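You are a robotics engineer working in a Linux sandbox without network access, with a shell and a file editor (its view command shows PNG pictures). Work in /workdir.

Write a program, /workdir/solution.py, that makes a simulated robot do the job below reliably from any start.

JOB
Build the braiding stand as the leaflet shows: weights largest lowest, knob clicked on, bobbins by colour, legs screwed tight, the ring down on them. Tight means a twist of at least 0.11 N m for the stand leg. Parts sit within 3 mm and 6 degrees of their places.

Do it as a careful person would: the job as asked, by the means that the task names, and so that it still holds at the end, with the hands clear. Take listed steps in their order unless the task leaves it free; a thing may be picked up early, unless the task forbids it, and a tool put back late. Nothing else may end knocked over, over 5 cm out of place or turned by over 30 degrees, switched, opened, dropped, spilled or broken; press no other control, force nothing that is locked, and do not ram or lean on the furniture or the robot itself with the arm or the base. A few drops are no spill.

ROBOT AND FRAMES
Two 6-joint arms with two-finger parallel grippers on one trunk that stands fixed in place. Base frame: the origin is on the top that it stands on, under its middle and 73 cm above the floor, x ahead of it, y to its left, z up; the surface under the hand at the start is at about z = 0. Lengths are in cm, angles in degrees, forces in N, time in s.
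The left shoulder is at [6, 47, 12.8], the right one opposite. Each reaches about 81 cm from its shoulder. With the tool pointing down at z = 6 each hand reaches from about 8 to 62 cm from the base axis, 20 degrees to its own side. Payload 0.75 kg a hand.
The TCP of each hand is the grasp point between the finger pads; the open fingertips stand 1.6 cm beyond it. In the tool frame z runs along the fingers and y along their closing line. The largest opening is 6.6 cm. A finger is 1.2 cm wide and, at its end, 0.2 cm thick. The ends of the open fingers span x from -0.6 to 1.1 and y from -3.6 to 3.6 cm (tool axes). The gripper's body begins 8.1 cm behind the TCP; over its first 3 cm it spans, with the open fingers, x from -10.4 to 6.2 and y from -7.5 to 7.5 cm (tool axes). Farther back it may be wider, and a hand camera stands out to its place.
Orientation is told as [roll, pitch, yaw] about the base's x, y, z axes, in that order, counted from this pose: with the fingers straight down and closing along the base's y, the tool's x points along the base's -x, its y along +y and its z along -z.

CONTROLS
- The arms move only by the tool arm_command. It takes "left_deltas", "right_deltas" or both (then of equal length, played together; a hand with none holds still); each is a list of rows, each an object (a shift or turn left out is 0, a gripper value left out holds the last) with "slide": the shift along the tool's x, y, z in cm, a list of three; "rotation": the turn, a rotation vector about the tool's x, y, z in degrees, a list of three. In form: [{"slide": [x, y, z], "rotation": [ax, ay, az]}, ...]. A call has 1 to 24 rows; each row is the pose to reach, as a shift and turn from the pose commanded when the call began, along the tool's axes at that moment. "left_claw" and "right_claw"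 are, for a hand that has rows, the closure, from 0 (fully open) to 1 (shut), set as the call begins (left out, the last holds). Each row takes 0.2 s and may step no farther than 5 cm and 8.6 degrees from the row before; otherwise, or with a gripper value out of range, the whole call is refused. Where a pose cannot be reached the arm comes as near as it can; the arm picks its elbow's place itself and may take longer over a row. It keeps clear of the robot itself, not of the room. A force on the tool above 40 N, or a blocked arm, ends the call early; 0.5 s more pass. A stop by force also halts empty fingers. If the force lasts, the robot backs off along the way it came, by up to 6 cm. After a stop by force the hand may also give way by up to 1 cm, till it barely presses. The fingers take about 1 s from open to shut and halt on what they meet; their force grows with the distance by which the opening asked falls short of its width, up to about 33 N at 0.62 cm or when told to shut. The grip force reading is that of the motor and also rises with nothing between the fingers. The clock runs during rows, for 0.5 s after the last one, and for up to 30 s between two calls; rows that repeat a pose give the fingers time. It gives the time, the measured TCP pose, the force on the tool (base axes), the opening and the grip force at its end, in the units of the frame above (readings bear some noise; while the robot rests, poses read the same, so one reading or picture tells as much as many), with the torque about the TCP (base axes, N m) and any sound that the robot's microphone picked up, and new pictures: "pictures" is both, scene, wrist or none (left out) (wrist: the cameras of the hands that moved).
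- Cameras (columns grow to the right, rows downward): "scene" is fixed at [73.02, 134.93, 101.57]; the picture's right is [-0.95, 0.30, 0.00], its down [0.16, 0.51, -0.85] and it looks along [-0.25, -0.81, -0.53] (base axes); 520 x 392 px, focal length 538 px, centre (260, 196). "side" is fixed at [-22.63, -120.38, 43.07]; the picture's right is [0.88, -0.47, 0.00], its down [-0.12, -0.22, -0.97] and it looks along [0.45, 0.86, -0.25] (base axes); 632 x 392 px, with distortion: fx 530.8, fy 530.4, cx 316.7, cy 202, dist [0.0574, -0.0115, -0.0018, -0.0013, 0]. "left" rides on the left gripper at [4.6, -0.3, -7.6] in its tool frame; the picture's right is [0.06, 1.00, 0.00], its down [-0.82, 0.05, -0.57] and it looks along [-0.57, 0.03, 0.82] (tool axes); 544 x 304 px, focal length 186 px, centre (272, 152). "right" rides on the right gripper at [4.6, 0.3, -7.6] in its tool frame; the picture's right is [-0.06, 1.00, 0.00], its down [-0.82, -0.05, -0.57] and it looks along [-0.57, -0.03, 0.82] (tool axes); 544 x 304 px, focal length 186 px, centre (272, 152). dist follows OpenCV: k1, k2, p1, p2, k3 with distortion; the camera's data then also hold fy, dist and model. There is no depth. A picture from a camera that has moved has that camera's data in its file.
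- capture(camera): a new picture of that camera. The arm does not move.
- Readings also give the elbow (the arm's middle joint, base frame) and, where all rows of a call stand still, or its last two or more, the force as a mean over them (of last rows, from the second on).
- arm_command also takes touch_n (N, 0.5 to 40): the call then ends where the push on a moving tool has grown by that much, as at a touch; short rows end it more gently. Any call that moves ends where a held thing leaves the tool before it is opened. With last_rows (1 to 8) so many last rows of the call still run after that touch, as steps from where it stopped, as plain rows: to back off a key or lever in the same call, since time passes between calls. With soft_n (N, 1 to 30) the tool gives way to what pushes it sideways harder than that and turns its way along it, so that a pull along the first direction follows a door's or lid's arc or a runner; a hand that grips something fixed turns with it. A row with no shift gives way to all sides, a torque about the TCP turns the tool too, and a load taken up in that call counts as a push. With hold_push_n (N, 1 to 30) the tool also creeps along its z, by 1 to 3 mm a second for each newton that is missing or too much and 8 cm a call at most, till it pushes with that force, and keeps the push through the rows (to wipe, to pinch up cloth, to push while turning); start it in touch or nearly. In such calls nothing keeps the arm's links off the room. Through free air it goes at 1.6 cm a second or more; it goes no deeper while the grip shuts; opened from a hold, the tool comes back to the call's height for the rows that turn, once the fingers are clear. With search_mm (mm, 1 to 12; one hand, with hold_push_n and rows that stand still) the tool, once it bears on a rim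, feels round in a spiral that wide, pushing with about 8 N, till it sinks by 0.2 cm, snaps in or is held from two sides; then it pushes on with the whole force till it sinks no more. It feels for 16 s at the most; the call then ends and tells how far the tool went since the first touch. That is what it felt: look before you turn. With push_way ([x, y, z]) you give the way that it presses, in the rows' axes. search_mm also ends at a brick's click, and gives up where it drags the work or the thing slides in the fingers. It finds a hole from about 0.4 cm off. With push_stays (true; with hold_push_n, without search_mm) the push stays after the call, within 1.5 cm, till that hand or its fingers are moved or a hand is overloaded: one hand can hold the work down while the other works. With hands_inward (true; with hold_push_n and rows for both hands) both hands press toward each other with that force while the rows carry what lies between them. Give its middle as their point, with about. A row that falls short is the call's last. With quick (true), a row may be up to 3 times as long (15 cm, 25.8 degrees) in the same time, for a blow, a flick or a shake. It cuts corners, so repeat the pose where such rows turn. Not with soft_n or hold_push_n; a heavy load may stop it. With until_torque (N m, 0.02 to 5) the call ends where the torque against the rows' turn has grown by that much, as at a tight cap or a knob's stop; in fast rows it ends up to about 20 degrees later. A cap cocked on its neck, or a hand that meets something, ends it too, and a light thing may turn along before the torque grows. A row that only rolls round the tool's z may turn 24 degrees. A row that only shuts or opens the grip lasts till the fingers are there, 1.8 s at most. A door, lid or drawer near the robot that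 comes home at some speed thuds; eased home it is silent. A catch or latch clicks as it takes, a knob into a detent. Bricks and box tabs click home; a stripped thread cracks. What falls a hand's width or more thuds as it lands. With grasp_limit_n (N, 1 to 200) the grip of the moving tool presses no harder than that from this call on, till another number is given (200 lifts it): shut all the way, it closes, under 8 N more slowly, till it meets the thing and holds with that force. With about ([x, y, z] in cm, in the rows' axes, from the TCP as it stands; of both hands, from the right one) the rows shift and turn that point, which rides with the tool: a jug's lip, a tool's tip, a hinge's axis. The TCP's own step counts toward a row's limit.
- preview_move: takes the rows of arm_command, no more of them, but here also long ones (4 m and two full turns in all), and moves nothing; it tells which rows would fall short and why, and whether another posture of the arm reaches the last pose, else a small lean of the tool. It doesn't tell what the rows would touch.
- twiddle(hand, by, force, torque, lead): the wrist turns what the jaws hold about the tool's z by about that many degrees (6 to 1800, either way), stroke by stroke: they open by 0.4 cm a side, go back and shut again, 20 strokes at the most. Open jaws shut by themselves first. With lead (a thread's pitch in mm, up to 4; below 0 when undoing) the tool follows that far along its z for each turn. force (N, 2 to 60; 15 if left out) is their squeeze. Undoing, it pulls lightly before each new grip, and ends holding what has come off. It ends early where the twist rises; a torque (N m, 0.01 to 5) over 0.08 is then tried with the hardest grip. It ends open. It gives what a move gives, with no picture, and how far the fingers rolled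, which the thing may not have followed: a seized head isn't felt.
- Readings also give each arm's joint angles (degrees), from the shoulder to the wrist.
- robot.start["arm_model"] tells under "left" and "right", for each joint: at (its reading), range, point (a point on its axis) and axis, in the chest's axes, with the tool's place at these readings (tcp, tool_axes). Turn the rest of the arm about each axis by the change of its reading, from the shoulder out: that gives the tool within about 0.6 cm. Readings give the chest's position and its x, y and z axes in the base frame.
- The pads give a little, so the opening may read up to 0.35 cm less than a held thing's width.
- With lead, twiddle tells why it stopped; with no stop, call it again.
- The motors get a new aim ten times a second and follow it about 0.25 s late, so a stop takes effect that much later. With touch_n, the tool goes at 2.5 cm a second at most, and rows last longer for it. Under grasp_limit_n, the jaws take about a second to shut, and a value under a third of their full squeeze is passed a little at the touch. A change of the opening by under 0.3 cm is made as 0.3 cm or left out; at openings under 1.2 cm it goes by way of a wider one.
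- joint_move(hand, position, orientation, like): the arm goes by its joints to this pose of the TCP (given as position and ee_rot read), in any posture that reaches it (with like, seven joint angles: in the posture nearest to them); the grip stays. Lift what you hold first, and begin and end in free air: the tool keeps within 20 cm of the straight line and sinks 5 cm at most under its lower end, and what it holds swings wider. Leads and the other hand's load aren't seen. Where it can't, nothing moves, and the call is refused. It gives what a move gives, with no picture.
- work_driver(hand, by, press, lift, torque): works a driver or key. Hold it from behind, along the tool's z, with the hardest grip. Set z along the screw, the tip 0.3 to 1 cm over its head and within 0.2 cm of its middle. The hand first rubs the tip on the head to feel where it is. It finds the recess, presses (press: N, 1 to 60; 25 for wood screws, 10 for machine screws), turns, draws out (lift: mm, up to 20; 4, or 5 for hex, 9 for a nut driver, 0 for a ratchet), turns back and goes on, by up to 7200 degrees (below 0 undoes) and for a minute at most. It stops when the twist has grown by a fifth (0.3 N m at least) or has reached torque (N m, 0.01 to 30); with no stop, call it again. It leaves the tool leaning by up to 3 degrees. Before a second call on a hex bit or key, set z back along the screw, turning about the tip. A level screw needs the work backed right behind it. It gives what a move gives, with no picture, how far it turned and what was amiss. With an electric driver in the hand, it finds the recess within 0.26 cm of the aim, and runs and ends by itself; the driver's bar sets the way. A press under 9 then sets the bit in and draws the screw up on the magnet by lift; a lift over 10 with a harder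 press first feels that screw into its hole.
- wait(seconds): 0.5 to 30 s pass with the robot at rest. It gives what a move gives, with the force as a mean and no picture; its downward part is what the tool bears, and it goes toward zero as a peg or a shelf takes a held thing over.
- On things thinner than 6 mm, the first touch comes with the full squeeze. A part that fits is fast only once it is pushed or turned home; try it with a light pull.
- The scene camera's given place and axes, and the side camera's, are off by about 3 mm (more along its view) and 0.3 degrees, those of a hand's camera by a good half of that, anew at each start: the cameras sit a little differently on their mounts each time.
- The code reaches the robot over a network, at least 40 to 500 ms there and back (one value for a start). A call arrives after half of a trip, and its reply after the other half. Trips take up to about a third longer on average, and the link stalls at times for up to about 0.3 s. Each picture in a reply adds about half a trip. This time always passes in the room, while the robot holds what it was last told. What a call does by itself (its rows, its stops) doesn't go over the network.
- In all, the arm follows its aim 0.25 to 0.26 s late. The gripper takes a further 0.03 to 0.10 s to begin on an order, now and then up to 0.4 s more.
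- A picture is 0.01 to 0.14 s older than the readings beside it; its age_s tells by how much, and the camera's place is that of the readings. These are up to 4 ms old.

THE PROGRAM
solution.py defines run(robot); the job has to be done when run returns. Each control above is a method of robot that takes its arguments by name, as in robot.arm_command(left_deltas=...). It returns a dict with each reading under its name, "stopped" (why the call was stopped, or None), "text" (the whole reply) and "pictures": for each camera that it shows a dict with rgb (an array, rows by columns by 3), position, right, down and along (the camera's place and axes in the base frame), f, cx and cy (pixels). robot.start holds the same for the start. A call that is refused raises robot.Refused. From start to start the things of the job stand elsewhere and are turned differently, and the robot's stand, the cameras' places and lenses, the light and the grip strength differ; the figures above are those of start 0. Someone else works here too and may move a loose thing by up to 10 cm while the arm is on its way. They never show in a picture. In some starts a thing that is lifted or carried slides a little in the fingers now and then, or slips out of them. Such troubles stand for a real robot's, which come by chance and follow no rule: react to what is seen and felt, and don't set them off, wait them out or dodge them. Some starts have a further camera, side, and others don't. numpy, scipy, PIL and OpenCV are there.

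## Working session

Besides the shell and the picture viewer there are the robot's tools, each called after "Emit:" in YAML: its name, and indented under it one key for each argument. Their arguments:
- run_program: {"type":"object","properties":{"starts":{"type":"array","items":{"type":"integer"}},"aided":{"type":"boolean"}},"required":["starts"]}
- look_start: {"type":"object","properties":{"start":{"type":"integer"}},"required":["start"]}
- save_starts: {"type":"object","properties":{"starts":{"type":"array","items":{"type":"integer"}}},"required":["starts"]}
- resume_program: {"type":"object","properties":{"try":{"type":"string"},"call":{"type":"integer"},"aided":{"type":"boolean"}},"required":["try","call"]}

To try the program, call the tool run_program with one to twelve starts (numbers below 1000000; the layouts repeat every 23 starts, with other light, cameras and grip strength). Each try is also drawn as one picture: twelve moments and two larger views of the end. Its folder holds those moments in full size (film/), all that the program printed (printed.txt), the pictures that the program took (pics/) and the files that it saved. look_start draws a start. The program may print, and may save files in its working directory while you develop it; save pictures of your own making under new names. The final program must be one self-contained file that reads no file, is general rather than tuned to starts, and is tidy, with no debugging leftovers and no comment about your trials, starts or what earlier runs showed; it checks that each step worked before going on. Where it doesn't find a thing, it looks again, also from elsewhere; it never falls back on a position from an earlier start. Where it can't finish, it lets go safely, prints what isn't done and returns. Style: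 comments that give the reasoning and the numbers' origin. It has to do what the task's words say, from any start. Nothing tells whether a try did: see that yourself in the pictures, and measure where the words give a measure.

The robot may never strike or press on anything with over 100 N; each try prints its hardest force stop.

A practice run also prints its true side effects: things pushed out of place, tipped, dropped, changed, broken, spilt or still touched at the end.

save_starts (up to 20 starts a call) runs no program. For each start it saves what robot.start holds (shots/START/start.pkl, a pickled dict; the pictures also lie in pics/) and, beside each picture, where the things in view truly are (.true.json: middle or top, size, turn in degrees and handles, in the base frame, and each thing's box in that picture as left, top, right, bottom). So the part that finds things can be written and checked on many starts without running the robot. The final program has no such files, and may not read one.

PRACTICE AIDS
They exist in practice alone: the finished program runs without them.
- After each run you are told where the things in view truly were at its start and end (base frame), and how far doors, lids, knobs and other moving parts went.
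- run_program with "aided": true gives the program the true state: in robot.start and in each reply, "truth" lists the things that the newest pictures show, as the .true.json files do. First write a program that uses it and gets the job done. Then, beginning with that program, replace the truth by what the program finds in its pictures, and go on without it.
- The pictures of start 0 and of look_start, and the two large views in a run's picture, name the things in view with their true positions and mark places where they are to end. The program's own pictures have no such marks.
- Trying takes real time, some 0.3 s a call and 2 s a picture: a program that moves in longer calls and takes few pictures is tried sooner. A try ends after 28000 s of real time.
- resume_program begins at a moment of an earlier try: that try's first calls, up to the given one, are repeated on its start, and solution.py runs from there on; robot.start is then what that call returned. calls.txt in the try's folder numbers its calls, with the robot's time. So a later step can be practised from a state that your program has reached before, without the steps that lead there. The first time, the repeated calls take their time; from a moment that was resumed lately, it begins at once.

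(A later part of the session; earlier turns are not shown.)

Emit:
run_program:
  starts: [0,1,2,3,5,6,8,10,14,16]
  aided: true

```text
start 0: the program ran to its end; ended at 693 s after 357 calls; force stops 0; side effects: none; picture: runs/026_start0/film.png
truly, at the start (base frame, cm): braiding stand base middle [36.2, -2.0, 4.1], turned -83.0 degrees; largest counterweight middle [44.3, -38.5, 0.6], turned -36.0 degrees; large counterweight middle [53.6, -28.7, 0.6], turned -22.0 degrees; small counterweight middle [25.0, -34.1, 0.6], turned -127.0 degrees; smallest counterweight middle [31.5, -47.4, 0.6], turned 113.0 degrees; braiding bobbin middle [42.1, -19.8, 1.8], turned -119.0 degrees; braiding bobbin middle [23.2, -46.2, 1.8], turned -7.0 degrees; braiding bobbin middle [11.7, -11.2, 1.8], turned 109.0 degrees; braiding bobbin middle [35.5, -34.9, 1.8], turned -150.0 degrees; braiding bobbin middle [25.9, -40.5, 1.8], turned 104.0 degrees; braiding bobbin middle [13.2, -22.5, 1.8], turned -109.0 degrees; braiding bobbin middle [23.3, -25.1, 1.8], turned 32.0 degrees; braiding bobbin middle [34.1, -19.7, 1.8], turned -63.0 degrees; top ring middle [39.9, 26.7, 0.8], turned -68.0 degrees; weight knob middle [47.3, -27.9, 1.1], turned -88.0 degrees; stand leg middle [19.1, 31.9, 8.7], turned -105.0 degrees
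truly, at the end (base frame, cm): braiding stand base middle [36.2, -2.0, 4.1], turned -83.0 degrees; largest counterweight middle [44.0, -38.5, 0.6], turned -34.0 degrees; large counterweight middle [41.8, -19.0, 0.6], turned 23.0 degrees; small counterweight middle [25.0, -34.1, 0.6], turned -127.0 degrees; smallest counterweight middle [44.8, -23.3, 0.6], turned 113.0 degrees; braiding bobbin middle [38.9, -21.6, 1.8], turned -86.0 degrees; braiding bobbin middle [23.2, -46.2, 1.8], turned -7.0 degrees; braiding bobbin middle [11.7, -11.2, 1.8], turned 109.0 degrees; braiding bobbin middle [37.8, -37.0, 1.6], turned -146.0 degrees; braiding bobbin middle [32.6, -37.5, 1.6], turned -20.0 degrees; braiding bobbin middle [13.2, -22.5, 1.8], turned -109.0 degrees; braiding bobbin middle [23.3, -25.1, 1.8], turned 32.0 degrees; braiding bobbin middle [31.6, -10.3, 4.0], turned -57.0 degrees; top ring middle [43.1, 11.5, 3.4], turned -132.0 degrees; weight knob middle [42.9, -11.0, 3.3], turned -98.0 degrees; stand leg middle [19.1, 32.0, 8.7], turned -106.0 degrees

start 1: the program ran to its end; ended at 656 s after 334 calls; force stops 0; side effects: none; picture: runs/026_start1/film.png
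truly, at the start (base frame, cm): braiding stand base middle [32.8, -0.6, 4.1], turned -93.0 degrees; largest counterweight middle [44.3, -42.6, 0.6], turned -160.0 degrees; large counterweight middle [13.1, -27.7, 0.6], turned 28.0 degrees; small counterweight middle [38.6, -19.0, 0.6], turned 79.0 degrees; smallest counterweight middle [47.3, -31.1, 0.6], turned 140.0 degrees; braiding bobbin middle [41.9, -26.9, 1.8], turned -81.0 degrees; braiding bobbin middle [25.3, -43.6, 1.8], turned 114.0 degrees; braiding bobbin middle [25.7, -18.6, 1.8], turned -17.0 degrees; braiding bobbin middle [34.3, -31.7, 1.8], turned -115.0 degrees; braiding bobbin middle [32.3, -38.0, 1.8], turned 38.0 degrees; braiding bobbin middle [16.1, -21.1, 1.8], turned -99.0 degrees; braiding bobbin middle [27.2, -26.5, 1.8], turned -75.0 degrees; braiding bobbin middle [31.8, -20.1, 1.8], turned 72.0 degrees; top ring middle [37.0, 28.4, 0.8], turned -105.0 degrees; weight knob middle [59.1, -32.8, 1.1], turned 48.0 degrees; stand leg middle [20.6, 35.6, 8.7], turned -100.0 degrees
truly, at the end (base frame, cm): braiding stand base middle [32.8, -0.6, 4.1], turned -93.0 degrees; largest counterweight middle [43.6, -42.7, 0.6], turned -158.0 degrees; large counterweight middle [13.8, -12.3, 0.6], turned 33.0 degrees; small counterweight middle [38.6, -19.0, 0.6], turned 79.0 degrees; smallest counterweight middle [47.2, -31.2, 0.6], turned 145.0 degrees; braiding bobbin middle [22.8, 0.5, 3.8], turned -93.0 degrees; braiding bobbin middle [25.3, -43.6, 1.8], turned 114.0 degrees; braiding bobbin middle [25.7, -18.6, 1.8], turned -17.0 degrees; braiding bobbin middle [34.3, -31.7, 1.8], turned -115.0 degrees; braiding bobbin middle [32.3, -38.0, 1.8], turned 38.0 degrees; braiding bobbin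 middle [16.9, -18.3, 1.8], turned -95.0 degrees; braiding bobbin middle [27.2, -26.5, 1.8], turned -75.0 degrees; braiding bobbin middle [35.8, -17.5, 1.6], turned -33.0 degrees; top ring middle [36.6, 28.5, 0.8], turned -106.0 degrees; weight knob middle [59.0, -32.8, 1.1], turned 51.0 degrees; stand leg middle [20.6, 35.7, 8.7], turned -100.0 degrees

start 2: the program ran to its end; ended at 603 s after 323 calls; force stops 0; side effects: none; picture: runs/026_start2/film.png
truly, at the start (base frame, cm): braiding stand base middle [35.1, -2.4, 4.1], turned 92.0 degrees; largest counterweight middle [5.1, -30.7, 0.6], turned -91.0 degrees; large counterweight middle [51.9, -34.9, 0.6], turned 3.0 degrees; small counterweight middle [15.4, -25.4, 0.6], turned 128.0 degrees; smallest counterweight middle [12.2, -13.6, 0.6], turned -14.0 degrees; braiding bobbin middle [30.5, -25.5, 1.8], turned -58.0 degrees; braiding bobbin middle [25.4, -43.0, 1.8], turned 108.0 degrees; braiding bobbin middle [18.7, -17.0, 1.8], turned -61.0 degrees; braiding bobbin middle [42.1, -33.0, 1.8], turned -110.0 degrees; braiding bobbin middle [36.7, -41.9, 1.8], turned -129.0 degrees; braiding bobbin middle [36.5, -31.7, 1.8], turned 5.0 degrees; braiding bobbin middle [24.3, -35.0, 1.8], turned -55.0 degrees; braiding bobbin middle [31.2, -18.8, 1.8], turned -81.0 degrees; top ring middle [39.7, 24.7, 0.8], turned -92.0 degrees; weight knob middle [43.4, -27.7, 1.1], turned -95.0 degrees; stand leg middle [23.4, 30.7, 8.7], turned -115.0 degrees
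truly, at the end (base frame, cm): braiding stand base middle [35.1, -2.4, 4.1], turned 92.0 degrees; largest counterweight middle [5.1, -30.7, 0.6], turned -91.0 degrees; large counterweight middle [39.1, -6.3, 2.8], turned 68.0 degrees; small counterweight middle [15.4, -25.6, 0.6], turned 131.0 degrees; smallest counterweight middle [21.2, -5.7, 0.6], turned -19.0 degrees; braiding bobbin middle [42.2, -9.0, 3.8], turned -17.0 degrees; braiding bobbin middle [25.4, -43.0, 1.8], turned 108.0 degrees; braiding bobbin middle [18.7, -17.0, 1.8], turned -61.0 degrees; braiding bobbin middle [42.1, -33.0, 1.8], turned -110.0 degrees; braiding bobbin middle [36.7, -41.9, 1.8], turned -129.0 degrees; braiding bobbin middle [47.6, -17.8, 1.6], turned 108.0 degrees; braiding bobbin middle [24.3, -35.0, 1.8], turned -55.0 degrees; braiding bobbin middle [36.8, -17.9, 1.6], turned -73.0 degrees; top ring middle [39.2, 24.9, 0.8], turned -90.0 degrees; weight knob middle [45.8, -39.8, 1.1], turned -29.0 degrees; stand leg middle [23.4, 30.7, 8.7], turned -115.0 degrees

start 3: the program ran to its end; ended at 593 s after 330 calls; force stops 0; side effects: none; picture: runs/026_start3/film.png
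truly, at the start (base frame, cm): braiding stand base middle [30.7, -0.1, 4.1], turned -92.0 degrees; largest counterweight middle [53.1, -26.5, 0.6], turned 79.0 degrees; large counterweight middle [40.8, -18.6, 0.6], turned -25.0 degrees; small counterweight middle [24.0, -47.4, 0.6], turned -61.0 degrees; smallest counterweight middle [54.5, -44.7, 0.6], turned -135.0 degrees; braiding bobbin middle [28.6, -24.5, 1.8], turned 42.0 degrees; braiding bobbin middle [11.2, -28.7, 1.8], turned 137.0 degrees; braiding bobbin middle [12.3, -17.8, 1.8], turned 100.0 degrees; braiding bobbin middle [29.7, -33.2, 1.8], turned -112.0 degrees; braiding bobbin middle [36.7, -44.1, 1.8], turned -70.0 degrees; braiding bobbin middle [20.9, -17.0, 1.8], turned 34.0 degrees; braiding bobbin middle [19.8, -24.1, 1.8], turned 137.0 degrees; braiding bobbin middle [31.1, -16.6, 1.8], turned 35.0 degrees; top ring middle [40.8, 25.9, 0.8], turned -70.0 degrees; weight knob middle [34.9, -30.2, 1.1], turned -19.0 degrees; stand leg middle [24.1, 34.9, 8.7], turned -109.0 degrees
truly, at the end (base frame, cm): braiding stand base middle [30.7, -0.1, 4.1], turned -92.0 degrees; largest counterweight middle [39.6, -6.7, 2.8], turned 74.0 degrees; large counterweight middle [40.9, -18.6, 0.6], turned -25.0 degrees; small counterweight middle [27.8, -50.9, 0.6], turned 155.0 degrees; smallest counterweight middle [49.5, -20.5, 0.6], turned -113.0 degrees; braiding bobbin middle [27.9, -24.9, 1.8], turned 47.0 degrees; braiding bobbin middle [11.2, -28.7, 1.8], turned 137.0 degrees; braiding bobbin middle [12.3, -17.8, 1.8], turned 100.0 degrees; braiding bobbin middle [30.5, -21.7, 1.6], turned 124.0 degrees; braiding bobbin middle [36.7, -44.1, 1.8], turned -70.0 degrees; braiding bobbin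 middle [34.2, -2.2, 4.0], turned 36.0 degrees; braiding bobbin middle [19.8, -24.1, 1.8], turned 137.0 degrees; braiding bobbin middle [24.9, 3.0, 3.9], turned -122.0 degrees; top ring middle [39.6, 12.1, 3.4], turned -73.0 degrees; weight knob middle [34.9, -30.2, 1.1], turned -16.0 degrees; stand leg middle [24.0, 34.9, 8.7], turned -109.0 degrees

start 5: the program ran to its end; ended at 627 s after 319 calls; force stops 0; side effects: bs leg1 is still touched; picture: runs/026_start5/film.png
truly, at the start (base frame, cm): braiding stand base middle [20.4, 8.6, 4.1], turned -3.0 degrees; largest counterweight middle [8.8, -16.9, 0.6], turned -161.0 degrees; large counterweight middle [40.7, 6.6, 0.6], turned -98.0 degrees; small counterweight middle [11.1, -30.9, 0.6], turned -91.0 degrees; smallest counterweight middle [62.9, -17.0, 0.6], turned 141.0 degrees; braiding bobbin middle [39.4, -7.4, 1.8], turned -91.0 degrees; braiding bobbin middle [34.2, -25.9, 1.8], turned 74.0 degrees; braiding bobbin middle [26.1, -11.6, 1.8], turned -111.0 degrees; braiding bobbin middle [46.7, -17.1, 1.8], turned -78.0 degrees; braiding bobbin middle [41.5, -25.0, 1.8], turned 179.0 degrees; braiding bobbin middle [19.3, -9.9, 1.8], turned -149.0 degrees; braiding bobbin middle [32.0, -15.3, 1.8], turned 160.0 degrees; braiding bobbin middle [33.1, -7.6, 1.8], turned -98.0 degrees; top ring middle [36.0, 32.9, 0.8], turned -82.0 degrees; weight knob middle [41.9, -16.8, 1.1], turned -86.0 degrees; stand leg middle [21.2, 41.8, 8.7], turned -94.0 degrees
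truly, at the end (base frame, cm): braiding stand base middle [20.4, 8.6, 4.1], turned -3.0 degrees; largest counterweight middle [13.6, -3.4, 2.2], turned 171.0 degrees; large counterweight middle [40.7, 6.6, 0.6], turned -98.0 degrees; small counterweight middle [14.7, -18.8, 0.6], turned -83.0 degrees; smallest counterweight middle [57.9, -17.6, 0.6], turned 142.0 degrees; braiding bobbin middle [39.4, -7.4, 1.8], turned -91.0 degrees; braiding bobbin middle [27.7, 5.7, 3.8], turned 141.0 degrees; braiding bobbin middle [26.1, -11.6, 1.8], turned -111.0 degrees; braiding bobbin middle [46.7, -17.1, 1.8], turned -78.0 degrees; braiding bobbin middle [44.3, 2.8, 1.6], turned -36.0 degrees; braiding bobbin middle [19.3, -9.9, 1.8], turned -149.0 degrees; braiding bobbin middle [35.3, -12.3, 1.6], turned 113.0 degrees; braiding bobbin middle [33.1, -7.6, 1.8], turned -98.0 degrees; top ring middle [31.7, 18.0, 3.4], turned -85.0 degrees; weight knob middle [29.3, 2.6, 3.3], turned -31.0 degrees; stand leg middle [17.2, 41.7, 8.4], turned -113.0 degrees

start 6: the program ran to its end; ended at 606 s after 326 calls; force stops 0; side effects: none; picture: runs/026_start6/film.png
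truly, at the start (base frame, cm): braiding stand base middle [34.0, -1.0, 4.1], turned -90.0 degrees; largest counterweight middle [40.3, -45.5, 0.6], turned 36.0 degrees; large counterweight middle [39.6, -20.9, 0.6], turned -101.0 degrees; small counterweight middle [8.1, -7.7, 0.6], turned -25.0 degrees; smallest counterweight middle [40.1, -28.5, 0.6], turned 21.0 degrees; braiding bobbin middle [28.4, -26.4, 1.8], turned 11.0 degrees; braiding bobbin middle [15.0, -31.9, 1.8], turned 100.0 degrees; braiding bobbin middle [15.7, -8.5, 1.8], turned 86.0 degrees; braiding bobbin middle [38.7, -38.3, 1.8], turned 98.0 degrees; braiding bobbin middle [24.7, -42.5, 1.8], turned 60.0 degrees; braiding bobbin middle [19.7, -17.6, 1.8], turned 4.0 degrees; braiding bobbin middle [22.3, -30.0, 1.8], turned 67.0 degrees; braiding bobbin middle [26.4, -17.6, 1.8], turned 149.0 degrees; top ring middle [40.5, 24.4, 0.8], turned -75.0 degrees; weight knob middle [52.3, -33.6, 1.1], turned 116.0 degrees; stand leg middle [20.7, 37.6, 8.7], turned -74.0 degrees
truly, at the end (base frame, cm): braiding stand base middle [34.0, -1.0, 4.1], turned -90.0 degrees; largest counterweight middle [45.4, -22.9, 0.6], turned 55.0 degrees; large counterweight middle [39.6, -20.9, 0.6], turned -101.0 degrees; small counterweight middle [20.5, -0.7, 0.6], turned 34.0 degrees; smallest counterweight middle [38.9, -28.7, 0.6], turned 12.0 degrees; braiding bobbin middle [28.4, -26.4, 1.8], turned 11.0 degrees; braiding bobbin middle [28.5, -9.0, 3.8], turned 134.0 degrees; braiding bobbin middle [15.7, -8.5, 1.8], turned 86.0 degrees; braiding bobbin middle [38.7, -38.3, 1.8], turned 98.0 degrees; braiding bobbin middle [35.3, -15.0, 1.6], turned -97.0 degrees; braiding bobbin middle [19.7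, -17.6, 1.8], turned 4.0 degrees; braiding bobbin middle [22.3, -30.0, 1.8], turned 67.0 degrees; braiding bobbin middle [34.7, -18.9, 1.6], turned -147.0 degrees; top ring middle [41.5, 10.8, 3.7], turned -125.0 degrees; weight knob middle [54.9, -39.0, 1.1], turned -105.0 degrees; stand leg middle [20.6, 37.7, 8.7], turned -74.0 degrees

start 8: the program ran to its end; ended at 621 s after 314 calls; force stops 0; side effects: none; picture: runs/026_start8/film.png
truly, at the start (base frame, cm): braiding stand base middle [25.3, -1.6, 4.1], turned -6.0 degrees; largest counterweight middle [49.5, -26.5, 0.6], turned -89.0 degrees; large counterweight middle [18.9, -33.8, 0.6], turned -27.0 degrees; small counterweight middle [39.5, -30.5, 0.6], turned -82.0 degrees; smallest counterweight middle [40.9, -16.6, 0.6], turned -179.0 degrees; braiding bobbin middle [31.5, -24.7, 1.8], turned -97.0 degrees; braiding bobbin middle [28.0, -37.9, 1.8], turned 49.0 degrees; braiding bobbin middle [25.7, -18.5, 1.8], turned -84.0 degrees; braiding bobbin middle [41.8, -23.7, 1.8], turned -8.0 degrees; braiding bobbin middle [42.9, -43.3, 1.8], turned 28.0 degrees; braiding bobbin middle [15.2, -19.8, 1.8], turned 79.0 degrees; braiding bobbin middle [29.5, -30.7, 1.8], turned -98.0 degrees; braiding bobbin middle [34.4, -18.7, 1.8], turned -98.0 degrees; top ring middle [41.8, 22.9, 0.8], turned -175.0 degrees; weight knob middle [56.9, -29.8, 1.1], turned 84.0 degrees; stand leg middle [27.4, 32.4, 8.7], turned -125.0 degrees
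truly, at the end (base frame, cm): braiding stand base middle [25.3, -1.6, 4.1], turned -6.0 degrees; largest counterweight middle [38.6, -9.8, 0.6], turned -47.0 degrees; large counterweight middle [25.8, -15.6, 0.6], turned -5.0 degrees; small counterweight middle [38.8, -18.0, 1.2], turned -174.0 degrees; smallest counterweight middle [41.2, -16.7, 0.6], turned -179.0 degrees; braiding bobbin middle [31.5, -24.7, 1.8], turned -97.0 degrees; braiding bobbin middle [24.9, -15.5, 3.0], turned 72.0 degrees; braiding bobbin middle [19.6, 1.0, 4.0], turned -60.0 degrees; braiding bobbin middle [41.8, -23.7, 1.8], turned -8.0 degrees; braiding bobbin middle [42.9, -43.3, 1.8], turned 28.0 degrees; braiding bobbin middle [22.0, -22.5, 1.6], turned 30.0 degrees; braiding bobbin middle [29.5, -30.7, 1.8], turned -98.0 degrees; braiding bobbin middle [34.4, -18.7, 1.8], turned -98.0 degrees; top ring middle [41.4, 23.0, 0.8], turned -178.0 degrees; weight knob middle [56.8, -29.8, 1.1], turned 82.0 degrees; stand leg middle [27.4, 32.4, 8.7], turned -125.0 degrees

start 10: the program ran to its end; ended at 658 s after 315 calls; force stops 0; side effects: none; picture: runs/026_start10/film.png
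truly, at the start (base frame, cm): braiding stand base middle [35.7, 10.2, 4.1], turned -92.0 degrees; largest counterweight middle [41.5, -20.0, 0.6], turned -153.0 degrees; large counterweight middle [15.4, 6.2, 0.6], turned 108.0 degrees; small counterweight middle [9.9, -17.8, 0.6], turned -87.0 degrees; smallest counterweight middle [41.5, -12.2, 0.6], turned 47.0 degrees; braiding bobbin middle [33.1, -19.0, 1.8], turned 52.0 degrees; braiding bobbin middle [18.5, -32.8, 1.8], turned -23.0 degrees; braiding bobbin middle [14.6, -9.2, 1.8], turned 119.0 degrees; braiding bobbin middle [38.8, -29.7, 1.8], turned 89.0 degrees; braiding bobbin middle [46.1, -38.7, 1.8], turned -125.0 degrees; braiding bobbin middle [25.7, -20.0, 1.8], turned -75.0 degrees; braiding bobbin middle [18.5, -22.8, 1.8], turned 178.0 degrees; braiding bobbin middle [23.6, -7.7, 1.8], turned 13.0 degrees; top ring middle [37.4, 35.0, 0.8], turned -76.0 degrees; weight knob middle [49.4, -16.6, 1.1], turned -125.0 degrees; stand leg middle [9.4, 32.4, 8.7], turned -69.0 degrees
truly, at the end (base frame, cm): braiding stand base middle [35.7, 10.2, 4.1], turned -92.0 degrees; largest counterweight middle [41.5, -20.4, 0.6], turned -153.0 degrees; large counterweight middle [29.9, 7.8, 3.5], turned 94.0 degrees; small counterweight middle [9.9, -17.8, 0.6], turned -87.0 degrees; smallest counterweight middle [41.5, -12.2, 0.6], turned 47.0 degrees; braiding bobbin middle [33.1, -19.0, 1.8], turned 52.0 degrees; braiding bobbin middle [18.5, -32.8, 1.8], turned -23.0 degrees; braiding bobbin middle [14.4, -9.4, 1.8], turned 139.0 degrees; braiding bobbin middle [38.8, -29.7, 1.8], turned 89.0 degrees; braiding bobbin middle [46.1, -38.7, 1.8], turned -125.0 degrees; braiding bobbin middle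 [28.8, -11.6, 1.6], turned -119.0 degrees; braiding bobbin middle [27.4, -7.5, 1.6], turned -108.0 degrees; braiding bobbin middle [23.4, -7.9, 1.8], turned 9.0 degrees; top ring middle [40.3, 17.6, 4.9], turned -88.0 degrees; weight knob middle [42.5, 3.1, 3.3], turned -102.0 degrees; stand leg middle [9.4, 32.5, 8.7], turned -68.0 degrees

start 14: the program ran to its end; ended at 749 s after 317 calls; force stops 0; side effects: none; picture: runs/026_start14/film.png
truly, at the start (base frame, cm): braiding stand base middle [32.7, 10.0, 4.1], turned -88.0 degrees; largest counterweight middle [9.4, -17.1, 0.6], turned 8.0 degrees; large counterweight middle [60.2, -24.2, 0.6], turned 103.0 degrees; small counterweight middle [44.0, -10.4, 0.6], turned -32.0 degrees; smallest counterweight middle [25.2, -33.7, 0.6], turned -46.0 degrees; braiding bobbin middle [24.9, -12.1, 1.8], turned 87.0 degrees; braiding bobbin middle [18.5, -27.0, 1.8], turned 77.0 degrees; braiding bobbin middle [9.8, -1.0, 1.8], turned -117.0 degrees; braiding bobbin middle [33.4, -14.9, 1.8], turned -71.0 degrees; braiding bobbin middle [45.1, -29.6, 1.8], turned -118.0 degrees; braiding bobbin middle [19.5, -18.8, 1.8], turned 113.0 degrees; braiding bobbin middle [32.3, -27.6, 1.8], turned -110.0 degrees; braiding bobbin middle [22.1, -6.4, 1.8], turned -125.0 degrees; top ring middle [37.4, 34.6, 0.8], turned -74.0 degrees; weight knob middle [50.5, -17.8, 1.1], turned 118.0 degrees; stand leg middle [22.2, 43.2, 8.7], turned -73.0 degrees
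truly, at the end (base frame, cm): braiding stand base middle [32.7, 10.0, 4.1], turned -88.0 degrees; largest counterweight middle [30.0, 3.1, 3.9], turned 8.0 degrees; large counterweight middle [48.4, -6.3, 0.6], turned 135.0 degrees; small counterweight middle [44.0, -10.4, 0.6], turned -32.0 degrees; smallest counterweight middle [20.8, -15.4, 0.6], turned -51.0 degrees; braiding bobbin middle [24.7, -20.0, 1.8], turned 84.0 degrees; braiding bobbin middle [18.5, -27.0, 1.8], turned 77.0 degrees; braiding bobbin middle [9.8, -1.0, 1.8], turned -117.0 degrees; braiding bobbin middle [32.9, -17.4, 1.8], turned -56.0 degrees; braiding bobbin middle [45.1, -29.6, 1.8], turned -118.0 degrees; braiding bobbin middle [24.5, -16.0, 1.6], turned 37.0 degrees; braiding bobbin middle [37.5, -5.5, 1.6], turned -63.0 degrees; braiding bobbin middle [22.1, -6.4, 1.8], turned -125.0 degrees; top ring middle [38.5, 23.6, 3.6], turned -71.0 degrees; weight knob middle [52.0, -23.4, 1.1], turned 20.0 degrees; stand leg middle [22.1, 43.2, 8.7], turned -70.0 degrees

start 16: the program ran to its end; ended at 409 s after 207 calls; force stops 0; side effects: none; picture: runs/026_start16/film.png
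truly, at the start (base frame, cm): braiding stand base middle [29.0, -1.4, 4.1], turned 85.0 degrees; largest counterweight middle [42.7, -32.3, 0.6], turned -86.0 degrees; large counterweight middle [19.9, -46.9, 0.6], turned 70.0 degrees; small counterweight middle [43.2, -18.8, 0.6], turned -121.0 degrees; smallest counterweight middle [41.4, -46.2, 0.6], turned 90.0 degrees; braiding bobbin middle [31.9, -24.5, 1.8], turned -83.0 degrees; braiding bobbin middle [27.0, -42.4, 1.8], turned 95.0 degrees; braiding bobbin middle [21.1, -20.2, 1.8], turned -88.0 degrees; braiding bobbin middle [32.4, -34.4, 1.8], turned -124.0 degrees; braiding bobbin middle [35.4, -46.7, 1.8], turned -124.0 degrees; braiding bobbin middle [3.8, -17.0, 1.8], turned 101.0 degrees; braiding bobbin middle [19.4, -32.8, 1.8], turned -97.0 degrees; braiding bobbin middle [32.3, -18.2, 1.8], turned -89.0 degrees; top ring middle [41.1, 26.4, 0.8], turned -88.0 degrees; weight knob middle [36.3, -40.5, 1.1], turned -92.0 degrees; stand leg middle [23.0, 37.8, 8.7], turned -99.0 degrees
truly, at the end (base frame, cm): braiding stand base middle [28.2, 3.1, 4.1], turned 100.0 degrees; largest counterweight middle [42.7, -32.3, 0.6], turned -85.0 degrees; large counterweight middle [19.9, -46.9, 0.6], turned 70.0 degrees; small counterweight middle [29.1, 5.1, 2.8], turned -70.0 degrees; smallest counterweight middle [45.1, -29.4, 0.6], turned 110.0 degrees; braiding bobbin middle [31.9, -24.5, 1.8], turned -83.0 degrees; braiding bobbin middle [27.0, -42.4, 1.8], turned 95.0 degrees; braiding bobbin middle [21.1, -20.2, 1.8], turned -88.0 degrees; braiding bobbin middle [33.1, 3.9, 4.0], turned -89.0 degrees; braiding bobbin middle [35.4, -46.7, 1.8], turned -124.0 degrees; braiding bobbin middle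 [3.8, -17.0, 1.8], turned 101.0 degrees; braiding bobbin middle [19.4, -32.8, 1.8], turned -97.0 degrees; braiding bobbin middle [32.3, -18.2, 1.8], turned -89.0 degrees; top ring middle [41.1, 26.4, 0.8], turned -88.0 degrees; weight knob middle [36.1, -40.5, 1.1], turned -96.0 degrees; stand leg middle [23.0, 37.8, 8.7], turned -99.0 degrees
Not done: row 7 steps farther than a row can; nothing moved
Not mounted: largest weight, large weight, small weight, smallest weight, knob, yellow bobbin, yellow bobbin, red bobbin, red bobbin, green bobbin, green bobbin, blue bobbin, blue bobbin, leg, leg, leg, leg, ring
```

```bash
cd /workdir && cat src/c_vision.py src/d_base.py src/e_parts.py
```

```text
# ---------------------------------------------------------------- seeing

OPEN = 6.6      # the fingers' largest opening
TIP = 1.6       # the fingertips beyond the TCP
GAMMA = 2.2     # of the pictures' encoding

# Directions in log colour. Ratios of channels hardly change with shade or exposure.
BRIGHT = np.ones(3) / 3
REDDER = np.array([1., -1., 0.])    # legs and red marks against wood
WARMER = np.array([1., 0., -1.])    # brass against wood, wood against steel
WOODEN = (REDDER + WARMER) / 2      # wood against the green table, also where the sun bleaches it
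GREYER = np.array([.5, -1., .5])    # paper and dark plastic against the green table
ANY = np.zeros(3)                   # any change, where the background is not known


def camera_pose(picture):
    axes = np.c_[picture['right'], picture['down'], picture['along']]
    return pose(picture['position'], Rotation.from_matrix(axes).as_matrix())


def grid(height, xs=(-4, 74), ys=(-70, 56), step=.5):
    """A level grid of places; by default all of the table that the arms can reach."""
    x, y = np.meshgrid(np.arange(*xs, step), np.arange(*ys, step), indexing='ij')
    return np.dstack([x, y, np.full(x.shape, height)])


def finger_solids(width):
    """Blade and knuckle of both fingers in the tool's frame, traced in the hand's own pictures."""
    blade = np.vstack([box((-.65, .65), (0, .25), (TIP + .1,)), box((-1.75, 1.75), (2.3,), (-3.5,)),
                       box((-2.2, 2.8), (.25,), (-5,)), box((-2,), (.3, 2.6), (-7,))])
    knuckle = box((1, 2.9), (.25, 2.7), (-5.05, -7))
    return [(solid + [0, width / 2, 0]) * [1, sign, 1] for solid in (blade, knuckle) for sign in (-1, 1)]


def in_front(frame, corners):
    """The corners of what is left of a convex solid when it is cut off 1.5 cm before the camera."""
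    depth = carry(frame, corners)[:, 2] - 1.5
    front = depth > 0
    share = (depth[front, None] / (depth[front, None] - depth[~front]))[..., None]
    cuts = corners[front, None] + share * (corners[~front] - corners[front, None])
    return np.vstack([corners[front], cuts.reshape(-1, 3)])


class Piece:
    """A convex solid, or a flat mark on one, whose outline a picture should show.

    `colour` is the direction in log colour that is higher inside than outside, by `least` or more;
    without it the piece only hides others. `trust` weighs its edge points.
    """

    def __init__(self, corners, colour=None, least=.08, trust=1., layer=0, fine=False):
        self.corners, self.colour, self.least, self.trust = corners, colour, least, trust
        self.layer = layer      # -1: lies under all else, 0: ordered by distance, 1: a mark on top
        self.fine = fine        # too close to another edge to be told from it at a distance
        self.middle = corners.mean(0)


class View:
    """A hand camera's picture, with the arm's readings at that moment."""

    def __init__(self, picture, arm):
        self.arm, self.q, self.width = arm, arm.q.copy(), arm.width
        self.rgb, self.focal = picture['rgb'], picture['f']
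        self.centre = np.array([picture['cx'], picture['cy']]) - .5
        self.log = np.log(self.rgb.astype(np.float32) + 10)     # the offset tames noise in the dark
        self.hidden = np.zeros(self.rgb.shape[:2], np.uint8)
        for solid in finger_solids(arm.width):
            self.paint(self.hidden, carry(inverse(arm.lens()), solid), 4)
        self.fingers = self.hidden.copy()
        if arm.load:
            self.paint(self.hidden, carry(inverse(arm.lens()) @ arm.held, arm.load.points), 7)

    @property
    def camera(self):
        return self.arm.tool(self.q) @ self.arm.lens()

    def pixels(self, points):
        """Pixel places of points in the camera's frame."""
        return points[..., :2] / np.maximum(points[..., 2:], .3) * self.focal + self.centre

    def paint(self, mask, corners, margin):
        """Marks a convex solid, given in the camera's frame, in a mask."""
        corners = in_front(np.eye(4), corners)
        if len(corners) > 2:
            hull = cv2.convexHull(self.pixels(corners).clip(-5e3, 5e3).round().astype(np.int32))
            cv2.fillConvexPoly(mask, hull, 1)
            cv2.polylines(mask, [hull], True, 1, 2 * margin)

    def shows(self, pixels, hidden=None):
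        """Which of these pixels lie in the picture and clear of the fingers."""
        hidden = self.hidden if hidden is None else hidden
        at = pixels.round().astype(int)
        inside = ((at > 1) & (at < np.array(hidden.shape[::-1]) - 2)).all(-1)
        inside[inside] = hidden[at[inside][:, 1], at[inside][:, 0]] == 0
        return inside

    def sample(self, pixels):
        """Log colours at a two-dimensional array of pixel places."""
        return cv2.remap(self.log, pixels.astype(np.float32), None, cv2.INTER_LINEAR,
                         borderMode=cv2.BORDER_REPLICATE)

    def colours(self, points):
        """Log colours at a two-dimensional array of places in the room, and which are in sight."""
        seen = carry(inverse(self.camera), points)
        pixels = self.pixels(seen).clip(-9, 9999)
        return self.sample(pixels), self.shows(pixels) & (seen[..., 2] > .5)

    @cached_property
    def table(self):
        """The table's log colour: that of the greener half of the ground in sight."""
        ground, seen = self.colours(grid(0, (5, 55), (-55, 45), 1.))
        ground = ground[seen] if seen.any() else np.zeros((1, 3))
        return np.median(ground[ground @ REDDER <= np.median(ground @ REDDER)], axis=0)

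    def tints(self, points):
        """Like `colours`, but counted from the table's colour."""
        colours, seen = self.colours(points)
        return colours - self.table, seen

    @cached_property
    def bare(self):
        """A mask of the pixels that show bare table."""
        tints = cv2.GaussianBlur(self.log, (0, 0), 1) - self.table
        return (tints @ GREYER < .06) & (abs(tints @ WARMER) < .13)

    def outline(self, frame, corners, gap):
        """Points `gap` pixels apart on a convex solid's outline, and the outward normals there."""
        corners = in_front(frame, corners)
        seen = carry(frame, corners)
        if len(corners) < 3:
            return np.zeros((0, 3)), np.zeros((0, 2))
        pixels = self.pixels(seen)
        a = cv2.convexHull(pixels.astype(np.float32), returnPoints=False)[:, 0]
        b = np.roll(a, -1)
        sides = pixels[b] - pixels[a]
        lengths = norm(sides, axis=1) + 1e-9
        ends = np.r_[0, np.cumsum(lengths)]
        along = np.arange(gap / 2, ends[-1], gap)
        k = np.searchsorted(ends, along) - 1
        t = (along - ends[k]) / lengths[k]
        t = t * seen[a[k], 2] / (t * seen[a[k], 2] + (1 - t) * seen[b[k], 2])   # undo perspective
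        points = corners[a[k]] + (corners[b[k]] - corners[a[k]]) * t[:, None]
        return points, np.c_[sides[k, 1], -sides[k, 0]] / lengths[k, None]

    def edges(self, pixels, normals, colours, reach):
        """Offset along each normal of the best colour step within reach, and that step's size."""
        offsets = np.arange(-reach - 3, reach + 3.01, .5)
        line = pixels[:, None] + normals[:, None] * offsets[None, :, None]
        aside = .8 * np.c_[-normals[:, 1], normals[:, 0]][:, None]
        # A lens blurs light, not its logarithm: only in linear light does an edge stay in its place.
        light = np.exp(GAMMA * (self.sample(line + aside) + self.sample(line - aside)) / 2)
        profile = light / light.mean(1, keepdims=True) / GAMMA
        taps = np.arange(-6, 7) * .5
        kernel = -taps * np.exp(-(taps / .9) ** 2 / 2)
        step = cv2.filter2D(profile, -1, kernel[None] / kernel[kernel > 0].sum())[:, 5:-5]
        step = np.where(colours.any(1)[:, None], (step * colours[:, None]).sum(2), norm(step, axis=2))
        offsets = offsets[6:-6]
        left, mid, right = step[:, :-2], step[:, 1:-1], step[:, 2:]
        score = np.where((mid > left) & (mid >= right), mid * np.exp(-.7 * (offsets / reach) ** 2), 0)
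        best = np.arange(len(pixels)), score.argmax(1)
        a, b, c = left[best], mid[best], right[best]
        peak = offsets[best[1]] + (.25 * (a - c) / np.minimum(a - 2 * b + c, -1e-6)).clip(-.5, .5)
        return peak, np.where(score[best] > 0, b, 0)

    def match(self, frame, pieces, reach, hidden):
        """Pairs the pieces' visible outline points with edges of the picture."""
        hidden, found = hidden.copy(), []
        order = sorted(range(len(pieces)),
                       key=lambda k: (-pieces[k].layer, norm(carry(frame, pieces[k].middle))))
        for k in order:
            piece = pieces[k]
            if piece.colour is not None:
                points, normals = self.outline(frame, piece.corners, 2.)
                keep = self.shows(self.pixels(carry(frame, points)), hidden)
                found.append((points[keep], normals[keep], np.full(keep.sum(), k)))
            if piece.layer == 0:
                self.paint(hidden, carry(frame, piece.corners), 2)
        points, normals, which = (np.concatenate(column) for column in zip(*found))
        pixels = self.pixels(carry(frame, points))
        if not len(points):
            return points, normals, pixels, which, np.zeros(0)
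        colours = np.array([np.zeros(3) if p.colour is None else p.colour for p in pieces])
        offsets, steps = self.edges(pixels, normals, colours[which], reach)
        trust = np.array([p.trust for p in pieces])[which]
        trust[steps < np.array([p.least for p in pieces])[which]] = 0
        return points, normals, pixels + normals * offsets[:, None], which, trust

    def fit(self, pieces, guess, spread, reaches, hidden=None, start=None):
        """Moves a model, from a guess in the camera's frame, till its outlines lie on edges.

        `spread` is the guess's covariance; `reaches` are the search distances in pixels, round by
        round. Neighbouring edge points share their errors, so each counts as good to only 0.8 px.
        """
        hidden = self.hidden if hidden is None else hidden
        prior, frame = np.linalg.inv(spread), guess if start is None else start
        for reach in reaches:
            points, normals, targets, which, trust = self.match(frame, pieces, reach, hidden)
            scale = max(.8, reach * .3)
            for _ in range(3):
                seen = carry(frame, points)
                miss = ((targets - self.pixels(seen)) * normals).sum(1)
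                depth = seen[:, 2:]
                slope = self.focal / depth * np.c_[normals, -(normals * seen[:, :2]).sum(1) / depth[:, 0]]
                rows = np.c_[slope, np.radians(np.cross(seen - frame[:3, 3], slope))]
                weight = trust / (1 + (miss / scale) ** 2) ** 2 / scale ** 2
                information = rows.T @ (rows * weight[:, None]) + prior
                pull = rows.T @ (miss * weight) - prior @ difference(frame, guess)
                frame = displaced(frame, np.linalg.solve(information, pull))
        return Fit(frame, np.linalg.inv(information), which, (trust > 0) & (abs(miss) < 1.2))


class Fit:
    """A model's pose in the camera's frame, and how well the picture bears it out."""

    def __init__(self, frame, spread, which, good):
        self.frame, self.spread, self.which, self.good = frame, spread, which, good
        self.count = int(good.sum())

    def share(self, pieces=None):
        """The part of the (chosen) pieces' visible outline that lies on an edge."""
        good = self.good if pieces is None else self.good[np.isin(self.which, pieces)]
        return good.sum() / (len(good) + 4)

    def merit(self):
        """Ranks unlike models: a plain one that fits a part of a thing explains fewer of its edges."""
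        return self.count * self.share() ** 2


def spread_in(axes, shift, tilt):
    """Covariance of a pose whose errors along and about the given axes have these sizes."""
    root = np.zeros((6, 6))
    root[:3, :3], root[3:, 3:] = axes * shift, axes * tilt
    return root @ root.T


# ---------------------------------------------------------------- the base as a calibration target

# Sizes of the kit, measured in the hand cameras' pictures. The base's frame has its origin on the
# table under the rod, and the red triangle on its -y side.
BOARD, BOARD_TOP = 11.5, 2.2
ROD_TOP, PIN_TOP, STUD_TOP = 8.2, 4.4, 3.6
STUDS = np.array([[4, -4], [4, 4], [-4, 4], [-4, -4]], float)
PINS = np.array([rot_z(90 * k)[:2, :2] @ at for k in range(4) for at in ([3.1, -9.21], [9.21, -3.1])])
PIN_COLOURS = ['yellow', 'blue', 'green', 'red'] * 2    # the leaflet, anticlockwise from the triangle


def peg(radius, top, at, bottom=BOARD_TOP):
    return lathe([(radius, bottom), (radius, top - .1), (radius - .1, top)], (*at, 0), 16)


def base_pieces(seated=()):
    """The base's outlines; the parts that are seated on it, as (kind, place), hide some of them."""
    def covered(at):
        return max([place[2] + kind.height for kind, place in seated
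                    if norm(place[:2] - at) < 1 and kind is not RING], default=BOARD_TOP)

    board = np.vstack([box((-r, r), (-r, r), zs)
                       for r, zs in ((BOARD - .2, (0, BOARD_TOP)), (BOARD, (.2, BOARD_TOP - .2)))])
    pegs = ([(.39, ROD_TOP, (0, 0), -.5 * WARMER - .6 * BRIGHT)]
            + [(.25, PIN_TOP, at, .6 * WARMER - .5 * BRIGHT) for at in PINS]
            + [(.37, STUD_TOP, at, -WARMER) for at in STUDS])
    return ([Piece(board, WOODEN, .06, trust=.5, layer=-1)]
            + [Piece(lathe([(kind.radius + .1, 0), (kind.radius + .1, kind.height)], place))
               for kind, place in seated]
            + [Piece(peg(radius, top, at, covered(at)), colour)
               for radius, top, at, colour in pegs if covered(at) < top - .5])


class Calibration:
    """A Kalman filter for both arms' reading errors and the base's place, fed by views of the base.

    The state holds the 15 errors of each arm (6 joint offsets, 3 sags, 6 for the camera's mount),
    then x, y and yaw of the base.
    """

    ARM_DOUBT = np.r_[[2.5] * 6, [.7] * 3, [.2] * 3, [.2] * 3]      # as the robot's data sheet has it
    ARM_DRIFT = np.r_[[.01] * 6, np.zeros(9)]
    VIEW_NOISE = np.diag(np.r_[[.03] * 3, [.08] * 3] ** 2)          # what the error model leaves over

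    def __init__(self, arms):
        self.slots = {arm: slice(15 * k, 15 * k + 15) for k, arm in enumerate(arms)}
        self.state = np.zeros(33)
        self.spread = np.diag(np.r_[self.ARM_DOUBT, self.ARM_DOUBT, 1, 1, 1] ** 2)
        for arm, slot in self.slots.items():
            arm.errors = self.state[slot]       # a view into the state, so the arms stay up to date

    @property
    def base(self):
        return self.base_pose(self.state)

    @staticmethod
    def base_pose(state):
        return pose((state[30], state[31], 0), rot_z(state[32]))

    def set_base(self, place, doubt):
        """Starts afresh from a rough (x, y, yaw) that is good to about `doubt` cm."""
        self.state[30:] = place
        self.spread[30:], self.spread[:, 30:] = 0, 0
        self.spread[30:, 30:] = np.diag([doubt, doubt, 3 * doubt]) ** 2

    def loosen(self, doubt):
        """The base stands loose: a touch may have shifted it by about this much."""
        self.spread[30:, 30:] += np.diag([doubt, doubt, 4 * doubt]) ** 2

    def seen_from(self, view, state):
        errors = state[self.slots[view.arm]]
        return inverse(view.arm.tool(view.q, errors) @ view.arm.lens(errors)) @ self.base_pose(state)

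    def slopes(self, function):
        """A pose that depends on the state, and its derivative by the state."""
        now = function(self.state)
        return now, np.array([difference(function(self.state + step), now) / .01
                              for step in .01 * np.eye(33)]).T

    def observe(self, view, pieces, hidden=None, start=None):
        """Fits the base in a view and learns from it; returns None if the picture does not agree."""
        guess, slopes = self.slopes(lambda state: self.seen_from(view, state))
        expected = slopes @ self.spread @ slopes.T + self.VIEW_NOISE
        # Search as far as the base's corners can be off. Thin pegs only help once the board is near.
        doubt = np.sqrt(np.trace(expected[:3, :3])) + .2 * np.sqrt(np.trace(expected[3:, 3:]))
        reach = 2 * doubt * view.focal / norm(guess[:3, 3])
        rough = [r for r in (20, 14, 10) if r < 1.5 * reach]
        if rough:
            board = pieces[:1] + [piece for piece in pieces if piece.colour is None]
            start = view.fit(board, guess, expected, rough, hidden, start).frame
        fit = view.fit(pieces, guess, expected, (6, 4, 3, 2, 2), hidden, start)
        log('  base %.2f %d' % (fit.share(), fit.count), difference(fit.frame, guess))  #D
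        if fit.count < 60 or fit.share() < .55:
            return None
        gain = self.spread @ slopes.T @ np.linalg.inv(expected)
        change = gain @ difference(fit.frame, guess)
        self.state += change
        self.spread += gain @ (fit.spread - expected) @ gain.T
        # Linearising over a large correction is off by some 5 % of it; that much is left open.
        drift = np.r_[self.ARM_DRIFT, self.ARM_DRIFT, .005, .005, .01]
        self.spread = (self.spread + self.spread.T) / 2 + np.diag((.05 * change) ** 2 + drift ** 2)
        return fit


# ---------------------------------------------------------------- the loose parts

class Kind:
    """A sort of part: its looks and the ways to hold it. Its origin is the middle of its underside."""

    def __init__(self, name, radius, height, pieces, grasps, width=None):
        self.name, self.radius, self.height, self.pieces = name, radius, height, pieces
        self.plain = [piece for piece in pieces if not piece.fine]      # what shows from afar
        self.grasps = grasps                    # poses of the tool in the part's frame
        self.width = width or 2 * radius        # between the fingers
        self.opening = min(OPEN, self.width + 1.6)
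        levels = np.linspace(0, height, 2 + int(height / 3))
        self.points = lathe([(radius, z) for z in levels], sides=8 + int(3 * radius))


def grasp(lean, height, depth, aside=0.):
    """The tool's pose that pinches a part at this height, `depth` beyond the TCP."""
    axes = tool_axes(0, lean)
    return pose((0, aside, height) - depth * axes[:, 2], axes)


# Leaning the hand, with the part upright, adds up to 9 cm of reach.
LEANS = (0, 8, 15, 22, 28)


def low_grasps(height, depth, aside=0., leans=LEANS):
    """Grasps near the table; they rise with the lean so that the tips' corners stay 0.25 cm up."""
    return [grasp(lean, height + .006 * lean, depth, aside) for lean in leans]


def disc(radius, bottom, top, bevel=.06, sides=40):
    return lathe([(radius - bevel, bottom), (radius, bottom + bevel), (radius, top - bevel),
                  (radius - bevel, top)], sides=sides)


def mark(radius, height, colour, least, at=(0, 0), trust=1., fine=False):
    return Piece(lathe([(radius, height)], (*at, 0)), colour, least, trust, 1, fine)


def weight(name, diameter):
    pieces = [Piece(disc(diameter / 2, 0, 1.2), ANY, .1), mark(diameter / 2 - .04, 1.2, ANY, .1, trust=.3),
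              mark(.475, 1.2, -BRIGHT, .1)]
    return Kind(name + ' weight', diameter / 2, 1.2, pieces, low_grasps(.8, 1.1))


def bobbin(name, label):
    """Two wooden flanges with thread between them, and a round label of the thread's colour on top."""
    pieces = [Piece(disc(1.7, 2.8, 3.6), ANY, .1),
              Piece(disc(1.56, .9, 2.8, .01), label - .5 * BRIGHT, .1, fine=True),
              Piece(disc(1.7, 0, .7), WOODEN, .05, trust=.3), mark(1.66, 3.6, ANY, .1, trust=.3),
              mark(1.467, 3.6, label, .1, fine=True), mark(.635, 3.6, -label, .1, fine=True),
              mark(.37, 3.6, -BRIGHT, .15)]
    return Kind(name + ' bobbin', 1.7, 3.6, pieces, [grasp(lean, 3., 0) for lean in LEANS])


WEIGHTS = [weight('largest', 4.8), weight('large', 4.1), weight('small', 3.4), weight('smallest', 2.7)]
KNOB = Kind('knob', 1.1, 2.2, [Piece(lathe([(1.1, 0), (1.1, 1.6), (.95, 2), (.6, 2.2)]), 2 * GREYER - BRIGHT)],
            low_grasps(1.1, .9))
BOBBINS = {colour: bobbin(colour, label) for colour, label in
           dict(yellow=WARMER, red=REDDER, green=-REDDER, blue=-WARMER).items()}

RACK_TOP, LEG_SHOULDER = 1.4, 13.
# The more the hand leans the lower it holds a leg, or else the foot would leave the picture.
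LEG = Kind('leg', 1.1, 14.5, [Piece(disc(1.1, 0, LEG_SHOULDER, .03), REDDER - .3 * BRIGHT),
                              Piece(lathe([(.58, LEG_SHOULDER), (.58, 14.2), (.4, 14.5)]), ANY),
                              Piece(lathe([(1.08, LEG_SHOULDER)]), ANY, trust=.3), mark(.4, 14.5, ANY, .08)],
           [grasp(lean, 11 - lean / 16, 0) for lean in (0, 8, 15, 20, 24)])

# The ring is too wide for the fingers: they take it by its wall, one of them in the bore.
RING_RIM, RING_BORE = 8.05, 2.5
RING_HOLES = [2, 3, 4, 5]       # among its pieces
RING = Kind('ring', RING_RIM, 1.6,
            [Piece(disc(RING_RIM, 0, 1.6, sides=96), WOODEN, .04, layer=-1), mark(RING_BORE, 1.6, ANY, .06)]
            + [mark(.65, 1.6, -BRIGHT, .1, at, 2.) for at in STUDS],
            [tool for side in (-1, 1) for tool in low_grasps(.9, 1., side * (RING_RIM + RING_BORE) / 2, LEANS[:4])],
            RING_RIM - RING_BORE)



KIT = WEIGHTS + [KNOB] + [kind for kind in BOBBINS.values() for _ in range(2)] + [LEG] * 4 + [RING]     # in order
```

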